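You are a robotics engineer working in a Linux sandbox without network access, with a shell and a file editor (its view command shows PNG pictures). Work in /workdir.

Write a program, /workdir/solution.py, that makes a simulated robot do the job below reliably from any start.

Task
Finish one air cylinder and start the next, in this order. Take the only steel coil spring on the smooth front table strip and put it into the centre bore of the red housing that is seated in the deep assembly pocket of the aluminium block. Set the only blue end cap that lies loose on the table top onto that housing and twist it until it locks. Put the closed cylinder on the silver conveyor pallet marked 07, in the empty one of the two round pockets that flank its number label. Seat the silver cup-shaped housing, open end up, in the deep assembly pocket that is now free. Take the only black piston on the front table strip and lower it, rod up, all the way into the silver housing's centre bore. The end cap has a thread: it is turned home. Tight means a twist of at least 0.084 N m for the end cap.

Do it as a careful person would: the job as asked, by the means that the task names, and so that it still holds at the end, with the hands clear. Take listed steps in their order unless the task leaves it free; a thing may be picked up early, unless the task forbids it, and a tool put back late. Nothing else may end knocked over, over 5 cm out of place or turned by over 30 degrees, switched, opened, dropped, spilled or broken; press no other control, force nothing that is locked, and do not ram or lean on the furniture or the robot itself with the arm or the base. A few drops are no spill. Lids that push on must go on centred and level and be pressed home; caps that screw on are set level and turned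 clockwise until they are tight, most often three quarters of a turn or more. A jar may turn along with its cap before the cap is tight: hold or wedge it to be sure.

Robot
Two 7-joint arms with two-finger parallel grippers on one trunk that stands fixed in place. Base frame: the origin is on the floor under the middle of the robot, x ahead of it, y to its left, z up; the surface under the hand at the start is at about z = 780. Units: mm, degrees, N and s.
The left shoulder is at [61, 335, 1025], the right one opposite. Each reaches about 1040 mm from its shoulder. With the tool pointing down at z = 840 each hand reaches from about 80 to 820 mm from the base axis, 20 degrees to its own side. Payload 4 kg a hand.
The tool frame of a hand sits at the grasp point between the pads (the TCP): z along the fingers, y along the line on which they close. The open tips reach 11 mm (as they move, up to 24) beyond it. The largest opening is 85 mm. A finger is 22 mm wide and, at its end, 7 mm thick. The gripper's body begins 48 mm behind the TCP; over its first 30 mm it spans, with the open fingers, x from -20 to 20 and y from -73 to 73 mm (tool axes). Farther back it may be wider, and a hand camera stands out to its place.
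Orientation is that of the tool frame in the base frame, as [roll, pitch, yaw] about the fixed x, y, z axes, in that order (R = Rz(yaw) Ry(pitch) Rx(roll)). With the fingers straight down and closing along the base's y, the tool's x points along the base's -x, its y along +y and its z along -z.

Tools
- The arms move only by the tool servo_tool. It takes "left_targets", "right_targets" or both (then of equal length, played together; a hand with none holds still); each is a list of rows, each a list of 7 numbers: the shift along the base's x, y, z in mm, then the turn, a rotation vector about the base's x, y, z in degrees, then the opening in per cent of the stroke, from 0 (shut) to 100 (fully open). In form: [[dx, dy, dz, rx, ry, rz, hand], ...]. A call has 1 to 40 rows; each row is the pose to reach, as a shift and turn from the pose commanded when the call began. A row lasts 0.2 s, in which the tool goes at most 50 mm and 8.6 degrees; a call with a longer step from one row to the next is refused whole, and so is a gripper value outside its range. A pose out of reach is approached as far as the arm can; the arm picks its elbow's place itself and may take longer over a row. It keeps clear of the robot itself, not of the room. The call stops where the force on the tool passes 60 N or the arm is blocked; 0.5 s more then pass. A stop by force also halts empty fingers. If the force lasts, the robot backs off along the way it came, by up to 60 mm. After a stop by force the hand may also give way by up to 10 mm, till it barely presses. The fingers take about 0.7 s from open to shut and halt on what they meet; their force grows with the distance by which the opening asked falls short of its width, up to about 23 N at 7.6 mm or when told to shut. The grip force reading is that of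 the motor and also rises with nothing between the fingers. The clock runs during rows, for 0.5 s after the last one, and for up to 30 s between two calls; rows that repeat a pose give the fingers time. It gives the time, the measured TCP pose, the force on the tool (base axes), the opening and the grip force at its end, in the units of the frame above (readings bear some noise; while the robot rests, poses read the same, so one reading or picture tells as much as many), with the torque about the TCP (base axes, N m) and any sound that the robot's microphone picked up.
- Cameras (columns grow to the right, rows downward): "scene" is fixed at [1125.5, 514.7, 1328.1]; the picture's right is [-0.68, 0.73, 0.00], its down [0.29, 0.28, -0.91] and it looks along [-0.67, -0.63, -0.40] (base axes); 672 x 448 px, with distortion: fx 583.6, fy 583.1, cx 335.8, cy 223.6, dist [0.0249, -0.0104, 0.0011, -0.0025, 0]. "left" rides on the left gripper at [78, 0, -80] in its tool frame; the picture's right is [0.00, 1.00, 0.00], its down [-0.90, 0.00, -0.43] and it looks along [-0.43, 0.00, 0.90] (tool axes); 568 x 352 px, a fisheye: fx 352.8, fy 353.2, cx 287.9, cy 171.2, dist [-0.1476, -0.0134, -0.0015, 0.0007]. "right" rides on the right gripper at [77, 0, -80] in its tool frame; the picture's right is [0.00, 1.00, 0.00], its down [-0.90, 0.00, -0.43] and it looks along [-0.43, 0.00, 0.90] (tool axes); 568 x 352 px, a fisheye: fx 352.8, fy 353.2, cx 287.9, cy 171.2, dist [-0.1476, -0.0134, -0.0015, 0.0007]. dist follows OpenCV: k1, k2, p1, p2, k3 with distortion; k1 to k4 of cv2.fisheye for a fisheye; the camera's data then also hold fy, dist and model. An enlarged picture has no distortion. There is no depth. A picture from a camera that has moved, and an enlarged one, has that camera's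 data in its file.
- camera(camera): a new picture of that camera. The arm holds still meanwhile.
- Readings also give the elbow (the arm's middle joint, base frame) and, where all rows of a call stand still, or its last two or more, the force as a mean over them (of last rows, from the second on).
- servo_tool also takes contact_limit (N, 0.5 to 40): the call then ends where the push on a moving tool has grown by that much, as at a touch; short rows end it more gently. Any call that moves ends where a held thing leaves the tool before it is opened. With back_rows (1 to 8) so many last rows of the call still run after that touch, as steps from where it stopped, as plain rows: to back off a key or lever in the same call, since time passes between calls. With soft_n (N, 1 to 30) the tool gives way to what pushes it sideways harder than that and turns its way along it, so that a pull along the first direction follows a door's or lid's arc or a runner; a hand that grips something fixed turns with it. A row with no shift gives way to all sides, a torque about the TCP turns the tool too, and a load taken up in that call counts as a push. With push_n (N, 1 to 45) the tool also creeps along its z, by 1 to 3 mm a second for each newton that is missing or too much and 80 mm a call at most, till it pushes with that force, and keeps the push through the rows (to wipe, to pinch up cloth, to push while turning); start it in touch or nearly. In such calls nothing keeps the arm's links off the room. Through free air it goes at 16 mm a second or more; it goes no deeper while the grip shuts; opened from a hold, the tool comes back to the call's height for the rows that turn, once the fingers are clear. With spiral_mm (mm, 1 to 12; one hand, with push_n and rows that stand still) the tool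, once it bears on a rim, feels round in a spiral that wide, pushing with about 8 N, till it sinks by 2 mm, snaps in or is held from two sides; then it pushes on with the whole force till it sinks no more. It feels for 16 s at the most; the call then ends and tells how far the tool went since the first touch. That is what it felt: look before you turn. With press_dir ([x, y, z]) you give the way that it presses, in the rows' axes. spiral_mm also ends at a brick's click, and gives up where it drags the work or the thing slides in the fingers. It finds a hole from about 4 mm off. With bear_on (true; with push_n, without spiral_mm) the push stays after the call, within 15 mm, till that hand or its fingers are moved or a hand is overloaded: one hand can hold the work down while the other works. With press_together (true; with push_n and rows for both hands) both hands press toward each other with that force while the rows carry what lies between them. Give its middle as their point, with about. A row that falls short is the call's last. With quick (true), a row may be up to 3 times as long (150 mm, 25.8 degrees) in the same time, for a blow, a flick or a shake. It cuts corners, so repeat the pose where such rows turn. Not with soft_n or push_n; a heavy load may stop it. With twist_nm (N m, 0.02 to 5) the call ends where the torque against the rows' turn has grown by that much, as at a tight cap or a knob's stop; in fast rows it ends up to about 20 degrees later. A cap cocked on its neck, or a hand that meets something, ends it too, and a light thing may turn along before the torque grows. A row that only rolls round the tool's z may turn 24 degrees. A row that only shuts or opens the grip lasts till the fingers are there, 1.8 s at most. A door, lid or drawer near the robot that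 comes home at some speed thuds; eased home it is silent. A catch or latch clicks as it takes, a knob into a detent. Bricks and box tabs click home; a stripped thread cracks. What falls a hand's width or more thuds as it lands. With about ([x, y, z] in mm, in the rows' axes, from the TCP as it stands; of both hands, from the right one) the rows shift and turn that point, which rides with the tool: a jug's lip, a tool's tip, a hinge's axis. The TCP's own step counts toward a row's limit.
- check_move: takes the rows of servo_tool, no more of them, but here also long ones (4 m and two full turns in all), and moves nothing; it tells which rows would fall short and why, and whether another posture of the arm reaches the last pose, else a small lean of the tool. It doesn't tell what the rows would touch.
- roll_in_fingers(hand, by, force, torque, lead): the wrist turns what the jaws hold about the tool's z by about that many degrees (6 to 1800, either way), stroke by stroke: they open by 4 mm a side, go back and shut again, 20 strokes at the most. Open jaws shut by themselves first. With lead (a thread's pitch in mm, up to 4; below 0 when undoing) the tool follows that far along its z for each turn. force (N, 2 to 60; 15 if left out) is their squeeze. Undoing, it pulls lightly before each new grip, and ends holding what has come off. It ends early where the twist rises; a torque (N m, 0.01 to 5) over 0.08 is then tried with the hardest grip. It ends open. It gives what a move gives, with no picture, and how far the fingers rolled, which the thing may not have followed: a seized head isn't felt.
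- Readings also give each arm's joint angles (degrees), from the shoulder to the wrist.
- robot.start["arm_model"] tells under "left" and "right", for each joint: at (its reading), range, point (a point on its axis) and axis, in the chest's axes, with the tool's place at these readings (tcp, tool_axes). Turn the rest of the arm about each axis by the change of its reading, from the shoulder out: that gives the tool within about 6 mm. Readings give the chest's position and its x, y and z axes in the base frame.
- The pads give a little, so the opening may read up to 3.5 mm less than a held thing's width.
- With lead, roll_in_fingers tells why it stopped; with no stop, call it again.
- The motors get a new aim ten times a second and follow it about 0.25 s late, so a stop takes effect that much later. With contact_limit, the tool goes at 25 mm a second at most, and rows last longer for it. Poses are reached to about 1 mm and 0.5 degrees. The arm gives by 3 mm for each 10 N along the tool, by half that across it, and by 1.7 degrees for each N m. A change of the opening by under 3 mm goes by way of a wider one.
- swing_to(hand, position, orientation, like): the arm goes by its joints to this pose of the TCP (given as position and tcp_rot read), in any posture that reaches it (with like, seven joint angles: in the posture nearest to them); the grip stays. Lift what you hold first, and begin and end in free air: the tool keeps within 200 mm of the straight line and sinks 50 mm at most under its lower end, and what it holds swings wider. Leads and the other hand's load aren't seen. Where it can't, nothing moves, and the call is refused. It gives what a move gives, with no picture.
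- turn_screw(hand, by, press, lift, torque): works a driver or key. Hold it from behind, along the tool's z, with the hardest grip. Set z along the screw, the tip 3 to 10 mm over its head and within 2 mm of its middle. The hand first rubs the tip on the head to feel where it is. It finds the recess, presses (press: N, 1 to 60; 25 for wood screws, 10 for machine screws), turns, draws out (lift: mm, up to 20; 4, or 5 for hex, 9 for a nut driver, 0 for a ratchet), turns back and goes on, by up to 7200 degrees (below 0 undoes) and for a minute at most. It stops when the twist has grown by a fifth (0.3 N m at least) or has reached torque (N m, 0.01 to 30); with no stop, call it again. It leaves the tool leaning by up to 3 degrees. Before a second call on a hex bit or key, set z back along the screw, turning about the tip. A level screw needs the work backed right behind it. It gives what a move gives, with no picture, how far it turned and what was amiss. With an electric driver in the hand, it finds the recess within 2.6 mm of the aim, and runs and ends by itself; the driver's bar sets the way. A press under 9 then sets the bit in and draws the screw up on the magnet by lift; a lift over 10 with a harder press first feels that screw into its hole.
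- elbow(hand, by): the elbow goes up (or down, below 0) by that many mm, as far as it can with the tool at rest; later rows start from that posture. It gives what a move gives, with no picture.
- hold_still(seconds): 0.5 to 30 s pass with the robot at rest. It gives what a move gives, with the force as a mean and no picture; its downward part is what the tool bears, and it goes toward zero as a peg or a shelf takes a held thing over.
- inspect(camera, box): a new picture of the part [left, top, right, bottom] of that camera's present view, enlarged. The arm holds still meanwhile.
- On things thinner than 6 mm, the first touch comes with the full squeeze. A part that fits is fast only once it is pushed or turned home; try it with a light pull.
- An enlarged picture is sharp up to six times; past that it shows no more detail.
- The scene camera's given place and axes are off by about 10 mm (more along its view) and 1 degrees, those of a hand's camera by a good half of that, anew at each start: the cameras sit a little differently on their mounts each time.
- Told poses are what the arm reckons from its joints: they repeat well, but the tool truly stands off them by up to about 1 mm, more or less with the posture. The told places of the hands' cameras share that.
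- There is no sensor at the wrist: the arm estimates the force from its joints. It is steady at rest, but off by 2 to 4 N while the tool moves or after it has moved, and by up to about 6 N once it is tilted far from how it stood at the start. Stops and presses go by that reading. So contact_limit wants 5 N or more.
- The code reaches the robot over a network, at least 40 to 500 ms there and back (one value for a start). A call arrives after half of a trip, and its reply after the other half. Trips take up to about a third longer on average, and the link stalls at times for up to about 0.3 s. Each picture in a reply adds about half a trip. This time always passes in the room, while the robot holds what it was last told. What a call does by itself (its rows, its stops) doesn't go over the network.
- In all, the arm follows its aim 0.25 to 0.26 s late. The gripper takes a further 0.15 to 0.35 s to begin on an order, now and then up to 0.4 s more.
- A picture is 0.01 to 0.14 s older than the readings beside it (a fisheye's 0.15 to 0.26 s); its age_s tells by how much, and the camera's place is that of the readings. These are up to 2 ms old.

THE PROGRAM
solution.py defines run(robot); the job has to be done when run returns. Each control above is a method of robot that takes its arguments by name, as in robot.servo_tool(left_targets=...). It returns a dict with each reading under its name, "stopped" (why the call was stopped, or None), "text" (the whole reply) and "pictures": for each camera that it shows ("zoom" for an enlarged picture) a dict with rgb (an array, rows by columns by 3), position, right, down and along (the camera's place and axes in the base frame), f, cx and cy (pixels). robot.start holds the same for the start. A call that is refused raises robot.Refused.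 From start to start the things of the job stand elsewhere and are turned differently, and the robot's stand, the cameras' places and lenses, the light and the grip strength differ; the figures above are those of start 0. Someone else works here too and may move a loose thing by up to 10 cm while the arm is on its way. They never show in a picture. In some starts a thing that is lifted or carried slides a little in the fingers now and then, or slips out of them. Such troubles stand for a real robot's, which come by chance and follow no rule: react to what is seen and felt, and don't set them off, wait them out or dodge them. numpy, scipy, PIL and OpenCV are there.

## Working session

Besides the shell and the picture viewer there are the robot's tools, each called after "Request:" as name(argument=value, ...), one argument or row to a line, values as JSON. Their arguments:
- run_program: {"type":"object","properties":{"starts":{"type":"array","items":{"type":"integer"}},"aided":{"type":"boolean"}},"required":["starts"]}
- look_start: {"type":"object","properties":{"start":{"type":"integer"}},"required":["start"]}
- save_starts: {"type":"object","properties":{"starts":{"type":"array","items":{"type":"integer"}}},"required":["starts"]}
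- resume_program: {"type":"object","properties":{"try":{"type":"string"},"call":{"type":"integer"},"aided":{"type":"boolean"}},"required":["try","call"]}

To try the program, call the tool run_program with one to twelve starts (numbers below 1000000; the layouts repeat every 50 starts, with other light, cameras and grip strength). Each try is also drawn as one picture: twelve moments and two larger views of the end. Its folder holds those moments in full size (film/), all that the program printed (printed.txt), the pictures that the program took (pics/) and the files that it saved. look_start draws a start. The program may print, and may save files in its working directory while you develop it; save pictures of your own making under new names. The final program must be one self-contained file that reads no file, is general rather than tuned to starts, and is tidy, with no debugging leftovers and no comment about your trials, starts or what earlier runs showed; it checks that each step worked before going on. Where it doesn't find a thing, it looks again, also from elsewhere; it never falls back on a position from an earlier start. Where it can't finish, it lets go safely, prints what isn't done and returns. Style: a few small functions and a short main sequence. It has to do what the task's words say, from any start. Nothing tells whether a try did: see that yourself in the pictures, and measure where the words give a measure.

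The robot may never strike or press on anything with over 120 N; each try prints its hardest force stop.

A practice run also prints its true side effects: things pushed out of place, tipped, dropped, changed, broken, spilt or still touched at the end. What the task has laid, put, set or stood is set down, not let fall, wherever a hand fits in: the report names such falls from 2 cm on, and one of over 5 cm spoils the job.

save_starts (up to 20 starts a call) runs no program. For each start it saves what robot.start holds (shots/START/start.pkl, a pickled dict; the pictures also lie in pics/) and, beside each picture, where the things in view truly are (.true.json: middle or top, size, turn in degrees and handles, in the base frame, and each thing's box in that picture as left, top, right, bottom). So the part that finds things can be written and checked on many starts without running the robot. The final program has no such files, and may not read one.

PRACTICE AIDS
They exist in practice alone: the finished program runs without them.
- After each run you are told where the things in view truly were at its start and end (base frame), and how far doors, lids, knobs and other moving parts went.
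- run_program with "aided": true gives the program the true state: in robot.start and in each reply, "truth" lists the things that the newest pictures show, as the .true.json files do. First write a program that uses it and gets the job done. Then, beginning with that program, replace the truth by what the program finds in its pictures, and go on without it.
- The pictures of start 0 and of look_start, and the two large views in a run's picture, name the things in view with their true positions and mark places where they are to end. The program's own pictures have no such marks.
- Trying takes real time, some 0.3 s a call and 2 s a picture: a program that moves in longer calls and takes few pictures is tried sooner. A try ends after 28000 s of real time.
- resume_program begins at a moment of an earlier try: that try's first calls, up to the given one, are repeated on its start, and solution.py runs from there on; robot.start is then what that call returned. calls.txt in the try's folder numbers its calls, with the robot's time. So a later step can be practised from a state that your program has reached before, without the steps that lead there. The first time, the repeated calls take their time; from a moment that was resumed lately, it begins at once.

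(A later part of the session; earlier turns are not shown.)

```bash
cd /workdir && wc -l main.py tail.py drops.py && sed -n 1,430p main.py
```

```text
  834 main.py
   68 tail.py
   28 drops.py
  930 total
"""Closes one air cylinder, sets it on pallet 07 and starts the next one.

Every part and every seat is round, so each is found by its circular edges in a hand camera's
picture. The hands lean forward, which lengthens their reach and turns their cameras downward.
Units: mm, degrees, N.
"""
from collections import namedtuple
from contextlib import suppress
from itertools import product

import cv2
import numpy as np
from scipy.ndimage import maximum_filter
from scipy.optimize import least_squares, minimize
from scipy.spatial.transform import Rotation

UP = np.array([0.0, 0.0, 1.0])
TABLE = 780.0
CRUISE = TABLE + 125.0            # height of the TCP that clears the fittings on the table
FITTINGS = 290.0                  # they stand this far in front of the block; then the smooth strip begins
STROKE = 85.0
CARRY = 60.0                      # mm/s
CAMERA = np.array([77.0, 0.0, -80.0])     # in the tool frame
WRIST = np.array([0.0, 0.0, -309.5])
WRIST_RANGE = (305.0, 715.0)      # from the shoulder
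WIND_UP = 1.7                     # degrees that the arm gives for each N m
TIGHT = 0.1                       # N m

# A ring is an edge: (radius, height over the thing's top, +1 / -1 / 0 where the tone
# rises / falls / changes either way outward). A fit counts from the quality `least` on.
Shape = namedtuple("Shape", "tone rings least")
RIM = [(20.0, -0.5, -1), (19.5, 0.0, -1), (17.05, 0.0, 1), (16.55, -0.5, 1),
       (12.22, -1.9, -1), (11.85, -1.5, -1), (10.65, -1.5, 1), (10.22, -1.9, 1)]
RED_RIM = Shape("red", RIM, 0.45)
SILVER_RIM = Shape("grey", [(radius, rise, 0) for radius, rise, _ in RIM], 0.4)
BLUE_DISC = Shape("blue", [(20.0, -0.5, -1), (4.46, -0.5, 1)], 0.6)
BLACK_DISC = Shape("grey", [(9.7, -18.0, 1)], 0.6)
COILS = Shape("grey", [(7.5, -1, 0), (6.6, -1, 0), (7.5, -8, 0), (6.6, -8, 0), (6.6, -16, 0)], 0.35)
SPECK = Shape("texture", [(10.0, -8.0, -1)], 0.0)
POCKET = Shape("grey", [(21.25, 0.0, 1), (20.75, -0.5, 1)], 0.5)

# far, near: its looks from high up and from close by; tone: what tells it from the clutter
# width, bite: where the pads grip it when it stands, and how far down
# waist: how far under its top they grip it when it has fallen
# rise, release: its top over its seat when it is home, and when it is let go
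# body: its outline as cylinders (radius, lower end, upper end), from the bottom up
Part = namedtuple("Part", "name far near tone height width bite waist rise release body")
SPRING = Part("spring", SPECK, COILS, "colour", 17.0, 15.0, 11.0, 8.5, -1.0, 12.5,
              [(7.05, z, z) for z in np.linspace(-16.5, -0.5, 6)])
CAP = Part("end cap", BLUE_DISC, BLUE_DISC, "hue", 8.0, 40.0, 7.0, 2.0, 4.3, 4.3,
           [(4.6, -5, -5), (13.0, -8, -8), (16.0, -8, -4), (20.0, -4, 0), (4.6, -1, -1)])
CYLINDER = Part("closed cylinder", BLUE_DISC, BLUE_DISC, "hue", 29.3, 40.0, 13.5, 12.0, 25.3, 25.3,
                [(20.0, -29.3, -4), (20.0, -4, 0), (4.6, -1, -1)])
HOUSING = Part("silver housing", SILVER_RIM, SILVER_RIM, "colour", 25.0, 40.0, 10.0, 9.0, 12.0, 12.0,
               [(20.0, -25, 0), (16.8, 0, 0), (12.0, -1.5, -1.5), (10.4, -1.5, -1.5)])
PISTON = Part("piston", BLACK_DISC, BLACK_DISC, "colour", 21.0, 8.0, 10.0, 18.5, -1.0, 11.5,
              [(9.7, -21, -17.5), (4.0, -17.5, 0)])
HP=3
POCKETS_BY_LABEL = [(59.5, 13.5, 0.0), (-59.5, 13.5, 0.0)]

Fit = namedtuple("Fit", "centre quality")
Pose = namedtuple("Pose", "centre axis score quality")
Seat = namedtuple("Seat", "arm shape centre rot gate")
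# Where a lost part is looked for: how it looked at first, and a free spot to stand a part up on.
Area = namedtuple("Area", "arm stations views spot heading")


class Failed(Exception):
    """The job can't go on."""


class Mishap(Failed):
    """One attempt went wrong; another may work."""


def norm(vector):
    return float(np.linalg.norm(vector))


def blur(image, sigma):
    return cv2.GaussianBlur(image, (0, 0), sigma)


def spin(angle):
    return Rotation.from_euler("z", angle, degrees=True)


def lean(heading, tilt):
    """The hand points down and by `tilt` toward `heading`, with its camera on top."""
    return Rotation.from_euler("xyz", [180, -tilt, heading], degrees=True)


def grid(centre, half, step, axes=np.eye(3)):
    ticks = np.arange(-half, half + step / 2, step)
    return centre + ticks[:, None, None] * axes[:, 0] + ticks[None, :, None] * axes[:, 1]


def heading_of(vector):
    return np.degrees(np.arctan2(vector[1], vector[0]))


def apart(first, second):
    return np.degrees((first * second.inv()).magnitude())


def at_least(point, height):
    return np.array([*point[:2], max(point[2], height)])


def peaks(votes, places, least=-1.0):
    """The (votes, place) pairs of the local maxima, best first."""
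    peak = (votes == maximum_filter(votes, 25)) & (votes > least)
    return sorted(zip(votes[peak], places[peak]), key=lambda pair: -pair[0])


def girth(part):
    return 2 * max(radius for radius, *_ in part.body)


def extent(part, axis, direction):
    """The part's size along that direction."""
    along = min(abs(axis @ direction), 1.0)
    return along * part.height + np.sqrt(1 - along ** 2) * girth(part)


def tip_reach(opening):
    """How far the pads reach beyond the TCP."""
    return 24.3 - 55.5 * (1 - np.sqrt(1 - (opening / 114.3 - 0.094) ** 2))


# ---------------------------------------------------------------- pictures

class View:
    """A picture and its camera; `mount` (shift, turn) corrects the camera's told pose."""

    def __init__(self, data, mount):
        self.data = data
        told = np.stack([data["right"], data["down"], data["along"]], axis=1)
        self.eye = data["position"] + told @ mount[:3]
        self.axes = told @ Rotation.from_rotvec(mount[3:], degrees=True).as_matrix()
        self.focal = np.array([data["f"], data.get("fy", data["f"])])
        self.middle = np.array([data["cx"], data["cy"]])
        self.angles = np.linspace(0.0, 1.25, 2000)
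        if data.get("model") == "fisheye":
            self.radii = self.angles * np.polyval([*data["dist"][::-1], 1.0], self.angles ** 2)
        else:
            self.radii = np.tan(self.angles)

    def pixels(self, points):
        local = (points - self.eye) @ self.axes
        aside = np.hypot(local[..., 0], local[..., 1]) + 1e-9
        radius = np.interp(np.arctan2(aside, local[..., 2]), self.angles, self.radii)
        return self.middle + self.focal * local[..., :2] * (radius / aside)[..., None]

    def ray(self, pixel):
        flat = (pixel - self.middle) / self.focal
        angle = np.interp(norm(flat), self.radii, self.angles)
        return self.axes @ [*(flat / (norm(flat) + 1e-9) * np.sin(angle)), np.cos(angle)]

    def scale(self, point):
        """Pixels to the mm at that point."""
        return self.focal[0] / norm(point - self.eye)

    def tone(self, name):
        red, green, blue = np.moveaxis(self.data["rgb"].astype(np.float32), -1, 0)
        grey = (red + green + blue) / 3
        if name in ("colour", "hue"):
            logs = np.log(np.dstack([red, green, blue]) + 20)
            return logs if name == "colour" else logs - logs.mean(axis=2, keepdims=True)
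        if name == "texture":
            return 20 * blur(np.minimum(abs(blur(grey, 0.7) - blur(grey, 1.5)), 3), 2.5)
        return {"grey": grey, "red": red - green, "blue": blue - red}[name]

    def sample(self, image, points):
        at = self.pixels(points).astype(np.float32)
        return cv2.remap(image, at[..., 0], at[..., 1], cv2.INTER_LINEAR, borderMode=cv2.BORDER_REPLICATE)


def ring_peaks(view, shape, centre, reach, step):
    """The (score, place) pairs, best first, where the edges round a place match the shape."""
    margin = int(shape.rings[0][0] / step) + 3
    half = (int(reach / step) + margin) * step
    offset = np.mgrid[-margin:margin + 1, -margin:margin + 1]
    distance = np.hypot(*offset) + 1e-9
    outward = (offset[0] + 1j * offset[1]) / distance
    image = blur(view.tone(shape.tone), 0.9 * step * view.scale(centre))
    votes = 0.0
    for radius, rise, sign in shape.rings:
        gx, gy = np.gradient(view.sample(image, grid(centre + rise * UP, half, step)))
        size = np.hypot(gx, gy) + 1e-6
        order = 1 if sign else 2
        field = ((gx + 1j * gy) / size) ** order * size / (size + 2 * np.median(size) + 0.3)
        weight = np.exp(-0.5 * ((distance - radius / step) / 0.7) ** 2)
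        kernel = outward ** order * weight / weight.sum() * (sign or 1) / len(shape.rings)
        for part in (np.real, np.imag):
            votes = votes + cv2.filter2D(np.float32(part(field)), -1, np.float32(part(kernel)))
    inner = np.s_[margin:-margin, margin:-margin]
    return peaks(votes[inner], grid(centre, half, step)[inner])


def fit_rings(view, shape, guess, reach=10.0, depth=0.0):
    """Fits the level shape within `reach` of the guess and `depth` of its height."""
    seeds = [ring_peaks(view, shape, guess + rise * UP, reach, 0.25)[0]
             for rise in np.linspace(-depth, depth, 2 * int(depth / 5) + 3)[1:-1]]
    start = max(seeds, key=lambda seed: seed[0])[1]
    sight = (view.eye - start) / (view.eye - start)[2]
    spokes = spin(np.arange(0, 360, 2.4)[:, None]).apply([1.0, 0.0, 0.0])
    radius, rise, sign = np.array(shape.rings).T[:, :, None]
    edge = radius[..., None] * spokes + rise[..., None] * UP
    ways = np.array([[1.0, 0.0, 0.0], [0.0, 1.0, 0.0], 5 * sight])[:3 if depth else 2]

    def contrast(centre, across):
        return view.sample(image, centre + edge + across) - view.sample(image, centre + edge - across)

    def cost(centre):
        step = contrast(centre, width * spokes)
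        return -np.mean(np.where(sign, sign * step, abs(step)) / np.sqrt(abs(step) + 3))

    best = start
    for width in (0.3, 0.1, 0.1):
        image = blur(view.tone(shape.tone), 0.8 * width * view.scale(start))
        best = min((best + (start[2] - best[2] + d) * sight for d in np.arange(-depth, depth + 0.1, 0.25)), key=cost)
        options = {"initial_simplex": width * np.eye(len(ways) + 1, len(ways), -1), "xatol": 0.005, "fatol": 1.0}
        best += minimize(lambda q: cost(best + q @ ways), 0 * ways[:, 0], method="Nelder-Mead", options=options).x @ ways
    step, stray = contrast(best, width * spokes), contrast(best, width * np.cross(UP, spokes))
    agree = np.where(sign, sign * step, abs(step) - abs(stray))
    return Fit(best, np.mean(agree / (abs(step) + abs(stray) + 1.5)))


def find_pad(view, arm, side):
    """Matches the outline of one black finger pad: (picture, pixel, the place that it shows)."""
    end = tip_reach(arm.width)
    edge = [(6 + 5 * np.cos(a), end - 5 + 5 * np.sin(a)) for a in np.linspace(0, np.pi / 2, 7)]
    corners = [(way * x, side * (arm.width / 2 + y), z)
               for x, z in edge + [(11.0, end - 37.0)] for way in (1, -1) for y in (0.0, 1.6)]
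    place = arm.pos + arm.rot.apply([0.0, side * arm.width / 2, end - 5.0])
    outline = view.pixels(arm.pos + arm.rot.apply(corners)) - view.pixels(place)
    anchor = np.ceil(-outline.min(axis=0)).astype(int) + 2
    mask = np.zeros(np.ceil(outline.max(axis=0) + anchor + 3).astype(int)[::-1] * 4, np.uint8)
    cv2.fillConvexPoly(mask, cv2.convexHull(np.round((outline + anchor) * 4 + 1.5).astype(np.int32)), 255)
    mask = cv2.resize(mask, None, fx=0.25, fy=0.25, interpolation=cv2.INTER_AREA).astype(np.float32)
    bend = cv2.Laplacian(blur(np.log(view.tone("grey") + 40), 1.5), cv2.CV_32F)
    score = cv2.filter2D(bend, -1, mask, anchor=tuple(map(int, anchor)), borderType=cv2.BORDER_CONSTANT)
    return view.data, np.array(cv2.minMaxLoc(score)[3], float), place


def solve_mount(pads, sightings=(), landmark=np.zeros(3)):
    """The camera's mount, and a landmark's place, from the pads and sightings of that landmark."""
    def misfit(q):
        errors = [q[3:6] * 0.1, (q[6:] - landmark) * 0.01]
        for data, pixel, place in [*pads, *[(*sighting, q[6:]) for sighting in sightings]]:
            view = View(data, q[:6])
            errors.append(np.cross(view.ray(pixel), place - view.eye))
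        return np.concatenate(errors)

    return np.split(least_squares(misfit, [0.0] * 6 + list(landmark)).x, [6])


def draw_label(step):
    """The label of pallet 07, with `step` mm to the pixel; it reads along the first index."""
    label = np.full((130, 500), 255, np.uint8)
    arrow = np.array([(0, -22), (30, -22), (30, -50), (70, 0), (30, 50), (30, 22), (0, 22)])
    cv2.fillPoly(label, [arrow + (tail, 65) for tail in (20, 100, 330, 410)], 0)
    cv2.ellipse(label, (214, 65), (22, 37), 0, 0, 360, 0, 15)
    cv2.polylines(label, [np.array([(260, 29), (306, 29), (284, 68), (275, 102)])], False, 0, 15)
    return cv2.resize(np.float32(label[::-1].T), None, fx=0.1 / step, fy=0.1 / step, interpolation=cv2.INTER_AREA)


def match_label(view, guess, half, step, turns, rises):
    """The best match of that label: its middle, its turn and the likeness of its worse digit."""
    image, label, matches = view.tone("grey"), draw_label(step), []
    sight = (view.eye - guess) / (view.eye - guess)[2]
    digits = [np.s_[int(first / step):int((first + 7) / step)] for first in (18, 25)]
    for turn, rise in product(turns, rises):
        places = grid(guess + rise * sight, half, step, spin(turn).as_matrix())
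        plan = view.sample(image, places)
        _, score, _, (j, i) = cv2.minMaxLoc(cv2.matchTemplate(plan, label, cv2.TM_CCOEFF_NORMED))
        box = np.s_[i:i + label.shape[0], j:j + label.shape[1]]
        likeness = min(cv2.matchTemplate(plan[box][d], label[d], cv2.TM_CCOEFF_NORMED).item() for d in digits)
        matches.append((score, places[box].mean(axis=(0, 1)), turn, likeness))
    return max(matches, key=lambda match: match[0])[1:]


def novelty(before, after, part):
    """For each pixel, the share of its detail that an earlier picture from the same place lacks."""
    flow = cv2.calcOpticalFlowFarneback(after.tone("grey"), before.tone("grey"), None, 0.5, 3, 61, 3, 5, 1.1, 0)
    source = flow + np.dstack(np.indices(flow.shape[:2], np.float32)[::-1])
    old, new = (blur(tone, 0.8) - blur(tone, girth(part) / HP) for tone in (before.tone(part.tone), after.tone(part.tone)))
    old = cv2.remap(old, source, None, cv2.INTER_CUBIC, borderMode=cv2.BORDER_REPLICATE)
    return blur(np.sum(new * (new - old), axis=2), 2.5) / (blur(np.sum(old ** 2 + new ** 2, axis=2), 2.5) + 0.001)


def new_places(befores, afters, centre, part):
    """The (score, place) pairs, best first, where the views agree that something new lies."""
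    places = np.stack([grid(centre + rise * UP, 340, 2.0) for rise in range(5, 70, 10)])
    votes, weights = np.zeros(places.shape[:3]), 0.3
    for before, after in zip(befores, afters):
        image = blur(novelty(before, after, part), girth(part) / 3)
        focus = cv2.createHanningWindow(image.shape[::-1], cv2.CV_32F)
        seen = np.stack([after.sample(np.dstack([image * focus, focus]), level) for level in places])
        votes, weights = votes + seen[..., 0], weights + seen[..., 1]
    return peaks(votes / weights, places, 0.15)


def edges(image):
    """At each pixel the cosine and sine of twice the edge's angle, times its strength, and that strength."""
    gy, gx = np.gradient(np.atleast_3d(blur(image, 0.8)), axis=(0, 1))
    return np.dstack([np.sum(g, axis=2) for g in (gx * gx - gy * gy, 2 * gx * gy, gx * gx + gy * gy)])


def sketch(view, part, centre, axis, shrink, half):
    """A line drawing of the part in that pose, round the middle of a square picture."""
    side = np.cross(axis, np.eye(3)[np.argmin(abs(axis))])
    spokes = Rotation.from_rotvec(np.arange(0, 360, 10)[:, None] * axis, degrees=True).apply(side / norm(side))
    canvas = np.zeros((2 * half + 1, 2 * half + 1), np.uint8)
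    way = 1 if axis @ (view.eye - centre) > 0 else -1
    for radius, *ends in part.body[::way]:
        rings = centre + radius * spokes + (np.array(ends)[::way, None, None] + part.height / 2) * axis
        rings = np.int32(16 * ((view.pixels(rings) - view.pixels(centre)) * shrink + half))
        hull = rings[1] if ends[0] == ends[1] else cv2.convexHull(rings.reshape(-1, 2))
        if ends[0] != ends[1]:
            cv2.fillConvexPoly(canvas, hull, 0, shift=4)
        cv2.polylines(canvas, [hull, rings[1]], True, 255, 1, cv2.LINE_AA, shift=4)
    return np.float32(canvas) / 255


def match_poses(views, part, guess, axes, reach, step):
    """For each axis the place within `reach` where the part's outline fits the views; best first."""
    ticks = np.arange(-reach, reach + step / 2, step)
    places = np.concatenate([grid(guess + rise * UP, reach, step) for rise in ticks])
    half = int(np.hypot(girth(part), part.height) / 2 / step) + 5
    levels, poses = [], []
    for view in views:
        shrink, field = 1 / (step * view.scale(guess)), blur(edges(view.tone(part.tone)), 1.2)
        field = cv2.resize(field[..., :2] / (field[..., 2:] + 3e-4), None, None, shrink, shrink, cv2.INTER_AREA)
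        field = cv2.copyMakeBorder(field, half, half, half, half, cv2.BORDER_CONSTANT)
        levels.append((view, shrink, field, np.float32((view.pixels(places) + 0.5) * shrink - 0.5)))
    for axis in axes:
        votes, length = 0.0, 0.0
        for view, shrink, field, pixels in levels:
            drawn = edges(sketch(view, part, guess, axis, shrink, half))
            votes = votes + cv2.remap(cv2.matchTemplate(field, drawn[..., :2], cv2.TM_CCORR), pixels, None, cv2.INTER_LINEAR)
            length += np.hypot(drawn[..., 0], drawn[..., 1]).sum()
        poses.append(Pose(places.reshape(-1, 3)[votes.argmax()], axis, votes.max() - 0.2 * length, votes.max() / length))
    return sorted(poses, key=lambda pose: -pose.score)


def directions(count):
    """So many unit vectors, spread evenly over all directions."""
    z = np.linspace(1, -1, count)
    return spin(137.508 * np.arange(count)[:, None]).apply(np.stack([np.sqrt(1 - z ** 2), 0 * z, z], axis=1))


def fit_pose(views, part, guess):
    """The middle and the axis of a part that may lie any way up, from coarse to fine."""
    step = np.sqrt(girth(part)) / 4.5
    poses = match_poses(views, part, guess, directions(300), 12 + girth(part) / 2, step)
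    for count, keep in ((2000, 6), (15000, 1)):
        axes, step = directions(count), step / 1.7
        poses = [match_poses(views, part, pose.centre, axes[np.argsort(axes @ pose.axis)[-20:]], 6 * step, step)[0]
                 for pose in poses[:keep]]
        poses.sort(key=lambda pose: -pose.score)
    return poses[0]


# ---------------------------------------------------------------- arms

class Arm:
    """One arm: `aim` and `aim_rot` are its commanded pose, `pos` and `rot` the measured one."""

    def __init__(self, robot, side, tilt):
        self.robot, self.side, self.tilt = robot, side, tilt
        self.sign = 1 if side == "left" else -1
        self.shoulder = np.array([61.0, 335.0 * self.sign, 1025.0])
        self.mount, self.pads, self.other, self.home = np.zeros(6), [], None, None
        self.holding, self.parked = False, True
        self.read(robot.start)
        self.aim, self.aim_rot, self.opening = self.pos, self.rot, STROKE
        self.first_pos, self.first_rot = self.pos, self.rot

    def read(self, reply):
        self.pos = np.array(reply[self.side + "_position"])
        self.rot = Rotation.from_euler("xyz", reply[self.side + "_tcp_rot"], degrees=True)
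        self.force = np.array(reply[self.side + "_contact_force"])
        self.moment = np.array(reply[self.side + "_moment"])
        self.width, self.joints = reply[self.side + "_grip_width"], reply[self.side + "_joint angles"]

    def play(self, shifts, turns, **options):
        """Runs these rows and tells why they stopped, if they did."""
        rows = [[*map(float, s), *map(float, t), self.opening / STROKE * 100] for s, t in zip(shifts, turns)]
        reply = self.robot.servo_tool(**{self.side + "_targets": rows}, **options)
        self.read(reply)
        self.aim = self.aim + shifts[-1]
        self.aim_rot = Rotation.from_rotvec(turns[-1], degrees=True) * self.aim_rot
        stopped = reply["stopped"] or ("out of reach" if "out of reach" in reply["text"] else None)
        if stopped:
            self.aim, self.aim_rot = self.pos, self.rot
        return stopped

    def move(self, pos, rot=None, speed=150.0, rest=1):
        """A straight move that starts and ends gently."""
        rot = self.aim_rot if rot is None else rot
        shift, turn = pos - self.aim, (rot * self.aim_rot.inv()).as_rotvec(degrees=True)
        if not (rest or shift.any() or norm(turn) > 0.01):
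            return
        count = min(int(max(norm(shift) / (0.2 * speed), norm(turn) / 5.4)) + 1, 37)
        share = (1 - np.cos(np.pi * np.minimum(np.arange(1, count + rest + 1) / count, 1)))[:, None] / 2
        stopped = self.play(share * shift, share * turn)
        if stopped and "left the tool" in stopped and not self.holding:
            self.move(pos, rot, speed, rest)
        elif stopped:
            raise Mishap(f"{self.side} arm: {stopped}")

    def lower(self, drop):
        """Goes down slowly, and tells whether it got there without a touch."""
        count = min(int(drop / 4) + 1, 40)
        return not self.play(np.linspace(0, -drop * UP, count + 1)[1:], np.zeros((count, 3)), contact_limit=8.0)

    def travel(self, pos, rot, speed=150.0):
        """Goes there, over the fittings unless it is close by; wide turns pass the wrist's mid-range."""
        self.other.park()
        self.parked = False
        heading = heading_of(self.aim - self.shoulder) - 25 * self.sign
        middle = lean(heading, 0 if self.reaches(at_least(self.aim, CRUISE), lean(heading, 0)) else 25)
        wide = apart(self.aim_rot, rot) > 30 and max(apart(self.aim_rot, middle), apart(rot, middle)) > 115
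        if wide or norm((pos - self.aim)[:2]) > 90:
            self.move(at_least(self.aim, CRUISE), speed=speed, rest=0)
            self.move(self.aim, middle if wide else None, rest=0)
            self.move(at_least(pos, CRUISE), rot, speed, rest=0)
        self.move(pos, rot, speed, rest=2)
```

```bash
cd /workdir && sed -n 431,900p main.py
```

```text
    def orbit(self, centre, angle):
        """Turns the hand about the upright line through `centre`."""
        turns = spin(np.linspace(0, angle, int(np.ceil(abs(angle) / 5)) + 1)[1:, None])
        self.play(turns.apply(self.aim - centre) + centre - self.aim, turns.as_rotvec(degrees=True))

    def grip(self, opening):
        self.opening, self.holding = float(opening), False
        self.move(self.aim, rest=3)
        self.holding = self.width > opening + 3

    def reaches(self, pos, rot):
        return WRIST_RANGE[0] < norm(pos + rot.apply(WRIST) - self.shoulder) < WRIST_RANGE[1]

    def stance(self, point, swerve=0.0):
        """A lean of the hand in which it can look at the point and grip there."""
        for turn in sorted(range(-70, 131, 10), key=abs):
            rot = lean(heading_of(point - self.shoulder) + swerve + turn, self.tilt)
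            if self.reaches(point + 15 * UP, rot) and self.reaches(self.viewpoint(point, rot), rot):
                return rot
        raise Mishap(f"the {self.side} arm doesn't reach {point.round()}")

    def viewpoint(self, point, rot, height=170.0):
        """Where the TCP stands when the camera sees the point just ahead of a held part."""
        sight = rot.apply([-0.38, 0.0, 0.92])
        return point + sight * height / sight[2] - rot.apply(CAMERA)

    def look(self):
        return View(self.robot.camera(camera=self.side)["pictures"][self.side], self.mount)

    def zoom(self, point, radius):
        first = View(self.robot.start["pictures"][self.side], self.mount)
        point = self.first_pos + (self.first_rot * self.rot.inv()).apply(point - self.pos)
        size = np.array(first.data["rgb"].shape[1::-1])
        half = min(radius * first.scale(point), size[1] / 2)
        middle = np.clip(first.pixels(point), half, size - half)
        box = [int(v) for v in (*(middle - half), *(middle + half))]
        return View(self.robot.inspect(camera=self.side, box=box)["pictures"]["zoom"], self.mount)

    def park(self):
        """Makes room for the other arm, and returns to a posture far from the joints' limits."""
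        if self.parked:
            return
        with suppress(Mishap):
            self.move(at_least(self.aim, CRUISE), rest=0)
            self.move(np.array([500.0, self.aim[1], 1080.0]), rest=0)
        self.read(self.robot.swing_to(hand=self.side, **self.home))
        self.aim, self.aim_rot, self.parked = np.array(self.home["position"]), lean(0, 25), True


# ---------------------------------------------------------------- finding things

def ready_arms(robot):
    """Turns each hand until its camera is on the outer side."""
    left, right = Arm(robot, "left", 50.0), Arm(robot, "right", 25.0)
    for arm, other in ((left, right), (right, left)):
        arm.move(np.array([420.0, 240.0 * arm.sign, 1130.0]), lean(-90 * arm.sign, 0))
        arm.move(np.array([500.0, 420.0 * arm.sign, 1080.0]), lean(0, 25))
        arm.home = {"position": arm.aim.tolist(), "orientation": [180, -25, 0], "like": list(arm.joints)}
        arm.other = other
    return left, right


def find_mount(arm):
    """Finds where the camera sits from the open pads, seen against the table until two looks agree."""
    for x, y in ((450, -170), (400, -200), (480, -140), (420, -130), (470, -230), (380, -160)):
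        arm.travel(np.array([x, y, CRUISE]), lean(-45 if arm.sign > 0 else -20, 25))
        before = arm.mount
        pictures = {side: arm.zoom(arm.pos + arm.rot.apply([0, side * 42, 5]), 24).data for side in (1, -1)}
        for _ in range(3):
            arm.pads = [find_pad(View(data, arm.mount), arm, side) for side, data in pictures.items()]
            arm.mount = solve_mount(arm.pads)[0]
        if norm(arm.mount - before) < 0.6:
            return
        if norm(arm.mount[3:]) > 2 or norm(arm.mount[:3]) > 25:
            arm.mount = np.zeros(6)
    raise Failed(f"the {arm.side} camera doesn't show the finger pads")


def triangulate(seat):
    """Sights the seat from several sides, which gives its place and the rest of the camera's mount."""
    arm, sightings = seat.arm, []
    for height, offset in ((240, (0, 0, 0)), (180, (-50, 45, 0)), (180, (-50, -45, 0)), (160, (0, 0, 0))):
        arm.move(arm.viewpoint(seat.centre + offset, seat.rot, height), seat.rot, rest=2)
        view = arm.zoom(seat.centre, 28)
        fit = fit_rings(view, seat.shape, seat.centre, reach=6.0, depth=4.0)
        if fit.quality > seat.shape.least:
            sightings.append((view.data, view.pixels(fit.centre)))
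    arm.mount, centre = solve_mount(arm.pads, sightings, seat.centre)
    return seat._replace(centre=centre)


def measure(arm, shape, guess, rot, depth=0.0):
    """The middle of a round thing's top as seen from close by, or None if it isn't there."""
    for _ in range(3):
        arm.travel(arm.viewpoint(guess, rot), rot)
        fit = fit_rings(arm.zoom(guess, shape.rings[0][0] + 10), shape, guess, depth=depth)
        if fit.quality < shape.least:
            break
        if norm((fit.centre - guess)[:2]) < 4:
            return fit.centre
        guess = np.array([*fit.centre[:2], guess[2]])
    return None


def search(arm, far, near, height, stations, depth=0.0):
    """Looks down from one station after another for a thing whose top is at about that height."""
    for station in stations:
        below = np.array([*station[:2], height])
        rot = arm.stance(below)
        arm.travel(arm.viewpoint(below, rot, 280.0), rot)
        for _, place in ring_peaks(arm.look(), far, below, 200.0, 1.0)[:3]:
            fit = fit_rings(arm.zoom(place, near.rings[0][0] + 20), near, place, depth=depth)
            if fit.quality > 0.6 * near.least:
                top = measure(arm, near, fit.centre, arm.stance(place), depth)
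                if top is not None:
                    return top
                arm.travel(arm.viewpoint(below, rot, 280.0), rot)
    return None


def find_red_housing(arm):
    stations = [(730, -160), (730, -320), (700, 0), (550, -160)]
    top = search(arm, RED_RIM, RED_RIM, TABLE + 50, stations, depth=10.0)
    if top is None:
        raise Failed("no red housing is to be seen in the block")
    gate = np.array([top[0] - FITTINGS, top[1] - 10, TABLE + 30])
    return triangulate(Seat(arm, RED_RIM, top, arm.stance(top), gate))


def find_part(arm, part):
    stations = [(430, -130), (430, -300), (430, 0), (300, -130), (300, -300), (600, -130), (600, -300)]
    if part is CAP:
        stations = [(720, -220), (720, -100), (600, -220)] + stations
    return search(arm, part.far, part.near, TABLE + part.height, stations)


def find_pallet_pocket(arm):
    """Reads the pallet's label and gives the empty one of the two pockets beside it."""
    rot = lean(-20, 35)
    for station in ((730, 230), (850, 230), (730, 380), (580, 230)):
        guess = np.array([*station, TABLE + 150])
        arm.travel(arm.viewpoint(guess, rot, 270.0), rot)
        label, turn, _ = match_label(arm.look(), guess, 200, 1.0, range(0, 360, 10), (-30, 0, 30))
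        label, turn, likeness = match_label(arm.zoom(label, 40), label, 40, 0.25,
                                            range(turn - 6, turn + 7, 2), range(-24, 25, 4))
        if likeness < 0.8:
            continue
        for place in label + spin(turn).apply(POCKETS_BY_LABEL):
            view = arm.zoom(place, 36)
            fit = fit_rings(view, POCKET, place, depth=10.0)
            colour = view.sample(view.tone("red"), grid(place, 20, 1.0))
            if fit.quality > POCKET.least and colour.mean() < 15:
                gate = fit.centre + [-40, -70, 24]
                return triangulate(Seat(arm, POCKET, fit.centre, arm.stance(fit.centre, -25.0), gate))
    raise Failed("no empty pocket is to be seen beside a label 07")


def look_over(arm, stations):
    """A picture from above each station."""
    views = []
    for station in stations:
        rot = arm.stance(station)
        arm.opening = STROKE
        arm.travel(arm.viewpoint(station, rot, 270.0), rot)
        views.append(arm.look())
    return views


def survey(arm, origin, offsets, heading):
    """Records how an area looks from stations at these offsets; the last one is over its free spot."""
    stations = [origin + [x, y, 0.0] for x, y in offsets]
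    return Area(arm, stations, look_over(arm, stations), stations[-1], heading)


def examine(arm, part, place):
    """The pose in which the part best fits what is at that place, seen from four sides."""
    rot, views = arm.stance(place), []
    for offset in spin(heading_of(place - arm.shoulder)).apply([(-55, 70, 0), (-70, 0, 0), (-55, -70, 0), (15, 0, 0)]):
        eye = arm.viewpoint(place + offset, rot, 200.0)
        if arm.reaches(eye, rot):
            arm.travel(eye, rot)
            views.append(arm.zoom(place, girth(part) + 20))
    return fit_pose(views, part, place)


def locate(part, areas):
    """Finds a lost part among whatever is new in these areas: the area and the part's pose."""
    for area in areas:
        views, poses = look_over(area.arm, area.stations), []
        for score, place in new_places(area.views, views, np.mean(area.stations, axis=0), girth(part))[:4]:
            if score > 0.2:
                with suppress(Mishap):
                    poses.append(examine(area.arm, part, place))
        if any(pose.quality > 0.3 for pose in poses):
            return area, max(poses, key=lambda pose: pose.quality)
    raise Mishap(f"the {part.name} is nowhere to be seen")


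# ---------------------------------------------------------------- handling parts

def grip_point(top, rot, width, bite, back=4.0):
    """The TCP at which the pads' lowest corners are `bite` under the top and `back` behind its middle."""
    ahead = np.cross(UP, rot.apply([0, 1, 0]))
    return top - bite * UP - back * ahead - rot.apply([-11.0, 0.0, tip_reach(width)])


def reach_round(arm, goal, rot, opening, drop):
    """Comes down from `drop` above the goal, and tells whether the fingers found room."""
    arm.opening = opening
    arm.travel(goal + drop * UP, rot, 80.0)
    if arm.lower(drop):
        return True
    arm.move(goal + drop * UP)
    return False


def let_go(arm):
    """Sets down whatever the hand holds, where it is, and draws the hand clear."""
    with suppress(Mishap):
        arm.grip(arm.opening)
        if arm.holding:
            arm.lower(arm.aim[2] - TABLE)
            arm.grip(arm.width + 8)
        arm.move(at_least(arm.aim + 30 * UP, CRUISE))


def pick(arm, part, top, rot):
    """Grips the upright part and gives the middle of its top in the tool frame."""
    if not reach_round(arm, grip_point(top, rot, part.width, part.bite), rot, part.width + 13, part.bite + 20):
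        raise Mishap(f"the fingers have no room beside the {part.name}")
    arm.grip(part.width - 8)
    if abs(arm.width - part.width) > 3:
        raise Mishap(f"the fingers missed the {part.name}")
    return arm.rot.inv().apply(top - arm.pos) * [1, 0, 1]


def carry(part, hold, seat):
    """Brings the held part, low and slowly, to where the camera sees the seat."""
    arm, above = seat.arm, part.height * UP - seat.rot.apply(hold)
    clearance = 30 if seat.centre[0] - arm.aim[0] > FITTINGS else 70
    arm.move(at_least(arm.aim + 20 * UP, TABLE + clearance + above[2]), speed=50.0)
    if norm((arm.aim - seat.centre)[:2]) > norm((seat.gate - seat.centre)[:2]):
        arm.move(at_least(seat.gate + above, arm.aim[2]), seat.rot, CARRY)
    arm.move(arm.viewpoint(seat.centre, seat.rot), seat.rot, CARRY)


def insert(part, hold, seat):
    """Lowers the held part into the seat, feeling round for it where it catches, and lets go."""
    arm = seat.arm
    centre = measure(arm, seat.shape, seat.centre, seat.rot)
    if centre is None:
        raise Failed(f"the seat for the {part.name} is not to be seen")
    goal, entry = centre + part.release * UP - arm.rot.apply(hold), part.height - part.release
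    arm.move(at_least(goal, arm.aim[2]), speed=CARRY)
    arm.move(goal + (entry + 4) * UP, speed=40.0)
    for height in sorted({max(entry - 5, 0), 0}, reverse=True):
        arm.move(goal + height * UP, speed=20.0)
        if arm.pos[2] - arm.aim[2] > 1.0:
            arm.play(np.zeros((3, 3)), np.zeros((3, 3)), push_n=8.0, spiral_mm=5.0, press_dir=[0, 0, -1])
            break
    arm.grip(part.width + 7)
    arm.move(arm.aim + 45 * UP, speed=80.0, rest=2)
    arm.aim = arm.pos


def clear_of(level, pos, rot, width):
    """That place of the TCP, raised until the pads' corners are over the level."""
    return at_least(pos, level + 1.5 - min(rot.apply([x, 0.0, tip_reach(width)])[2] for x in (-11, 11)))


def fallen_grips(area, part, pose):
    """The ways to grip a fallen part, as (TCP, lean, width); first those that can stand it up."""
    waist = pose.centre + (part.height / 2 - part.waist) * pose.axis
    for turn, (least, shift) in product((0, 180, 90, -90), ((-18, 0), (0, 0), (0, -9), (0, 9))):
        for tilt in range(least, 50, 6):
            rot = lean(heading_of(pose.axis) + turn, tilt)
            width = extent(part, pose.axis, rot.apply([0, 1, 0]))
            goal = (pose.centre if turn % 180 else waist) - rot.apply([shift, 0, tip_reach(width) - 7])
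            if area.arm.reaches(at_least(goal + 50 * UP, CRUISE), rot) and area.arm.reaches(goal, rot):
                yield clear_of(area.spot[2], goal, rot, width), rot, width
                break


def stand_up(area, part, pose):
    """Takes a fallen part to the free spot and sets it down there, as upright as the hand can."""
    arm = area.arm
    for goal, rot, width in fallen_grips(area, part, pose):
        if reach_round(arm, goal, rot, width + 8, 50.0):
            break
    else:
        raise Failed(f"the fingers can't get at the fallen {part.name}")
    arm.grip(0.0)
    if not arm.holding:
        raise Mishap(f"the fingers missed the fallen {part.name}")
    hold, axis = arm.rot.inv().apply([pose.centre - arm.pos, pose.axis])
    leans = [rot for rot in (lean(area.heading, tilt) for tilt in range(0, 59, 2)) if arm.reaches(area.spot, rot)]
    rot = max(leans, key=lambda rot: abs(rot.apply(axis)[2]) if part is SPRING else rot.apply(axis)[2])
    goal = area.spot + extent(part, rot.apply(axis), UP) / 2 * UP - rot.apply(hold)
    arm.move(arm.aim + 25 * UP, speed=50.0)
    arm.travel(clear_of(area.spot[2], goal, rot, width) + 20 * UP, rot, CARRY)
    arm.lower(20.0)
    arm.grip(arm.width + 10)
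    arm.move(at_least(arm.aim + 50 * UP, CRUISE), speed=80.0)


def recover(part, areas):
    """Finds a lost part, stands it up if it has fallen over, and gives the middle of its top."""
    for _ in range(7):
        try:
            area, pose = locate(part, areas)
            if pose.axis[2] > np.cos(np.radians(7)):
                return pose.centre + part.height / 2 * UP
            stand_up(area, part, pose)
        except Mishap as mishap:
            print(f"Trying again: {mishap}.")
            let_go(next(area.arm for area in areas if not area.arm.parked))
    raise Failed(f"the {part.name} can't be got back")


def put(part, seat, areas, top=None):
    """Takes the part to its seat, again if need be, until it is seen to be home; gives its top there."""
    arm, goal = seat.arm, seat.centre + part.rise * UP
    top = find_part(arm, part) if top is None else measure(arm, part.near, top, arm.stance(top), 4.0)
    for swerve in (0, 0, 70, -70, 0, 35, -35):
        try:
            if top is None:
                guess = recover(part, areas)
                top = measure(arm, part.near, guess, arm.stance(guess, swerve))
                top = guess if top is None else top
            hold = pick(arm, part, top, arm.aim_rot)
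            carry(part, hold, seat)
            insert(part, hold, seat)
        except Mishap as mishap:
            print(f"Trying again: {mishap}.")
            let_go(arm)
        top = measure(arm, part.near, goal, seat.rot, 4.0 * (part.width > 30))
        if top is not None and norm((top - goal)[:2]) < 4 and top[2] - goal[2] < 2:
            return top
        top = None
    raise Failed(f"the {part.name} doesn't go home")


def twist_cap(arm, top):
    """Turns the cap clockwise under both fingertips, whose push wedges the housing in its pocket."""
    first = spin(30) * arm.stance(top)
    touch = grip_point(top, first, 28.0, 0.0, back=3.0)
    arm.grip(28.0)
    give, loaded, free = 15.0, [], []

    def stroke(step):
        """Turns by 12 such steps; gives the mean twist, from the torque and from the arm's wind-up."""
        twists = []
        for _ in range(12):
            arm.orbit(top, step)
            twists.append(arm.moment[2] + np.cross(arm.pos - top, arm.force)[2] / 1000)
            twists.append((arm.rot * arm.aim_rot.inv()).as_rotvec(degrees=True)[2] / WIND_UP)
        return np.mean(twists)

    for count in range(8):
        arm.move(touch + 6 * UP, first)
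        arm.move(touch - give * UP, speed=30.0)
        loaded.append(stroke(-5))
        if count > 0:
            give = min(give + 32 - arm.force[2], 35)
        arm.move(arm.pos + 8 * UP, speed=40.0)
        free.append(stroke(5))
        print("twist", give, np.round(loaded, 2), np.round(free, 2))
        if count > 2 and np.mean(loaded[2:]) - np.mean(free) > TIGHT:
            return
    raise Failed("the end cap doesn't get tight")


def assemble(left, right):
    """Does the steps of the job, and yields after each."""
    find_mount(left)
    left.park()
    pocket = find_pallet_pocket(left)
    pallet = survey(left, pocket.centre, [(-70, -50), (-70, 50), (0, 0)], -35)
    find_mount(right)
    rim = find_red_housing(right)
    over_table = [(x, way * 75) for way in (1, -1) for x in (-50, -170, -290, -410)[::-way]]
    table = survey(right, np.array([*rim.centre[:2], TABLE]), over_table + [(-400, -260)], 70)
    yield put(SPRING, rim, [table])
    cap = put(CAP, rim, [table])
    yield twist_cap(right, cap)
    yield put(CYLINDER, pocket, [pallet, table], cap)
    yield put(HOUSING, rim._replace(shape=POCKET, centre=rim.centre - HOUSING.rise * UP), [table])
    yield put(PISTON, rim._replace(shape=SILVER_RIM), [table])


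def run(robot):
    steps = ["spring into the red housing", "end cap on and tight", "cylinder onto pallet 07",
             "silver housing into the block", "piston into the silver housing"]
    arms = ready_arms(robot)
    try:
        for _ in assemble(*arms):
            steps.pop(0)
    except (Failed, robot.Refused) as reason:
        print(f"Stopped: {reason}. Not done: {'; '.join(steps)}.")
    for arm in arms:
        if not arm.parked:
            let_go(arm)
            arm.park()
```

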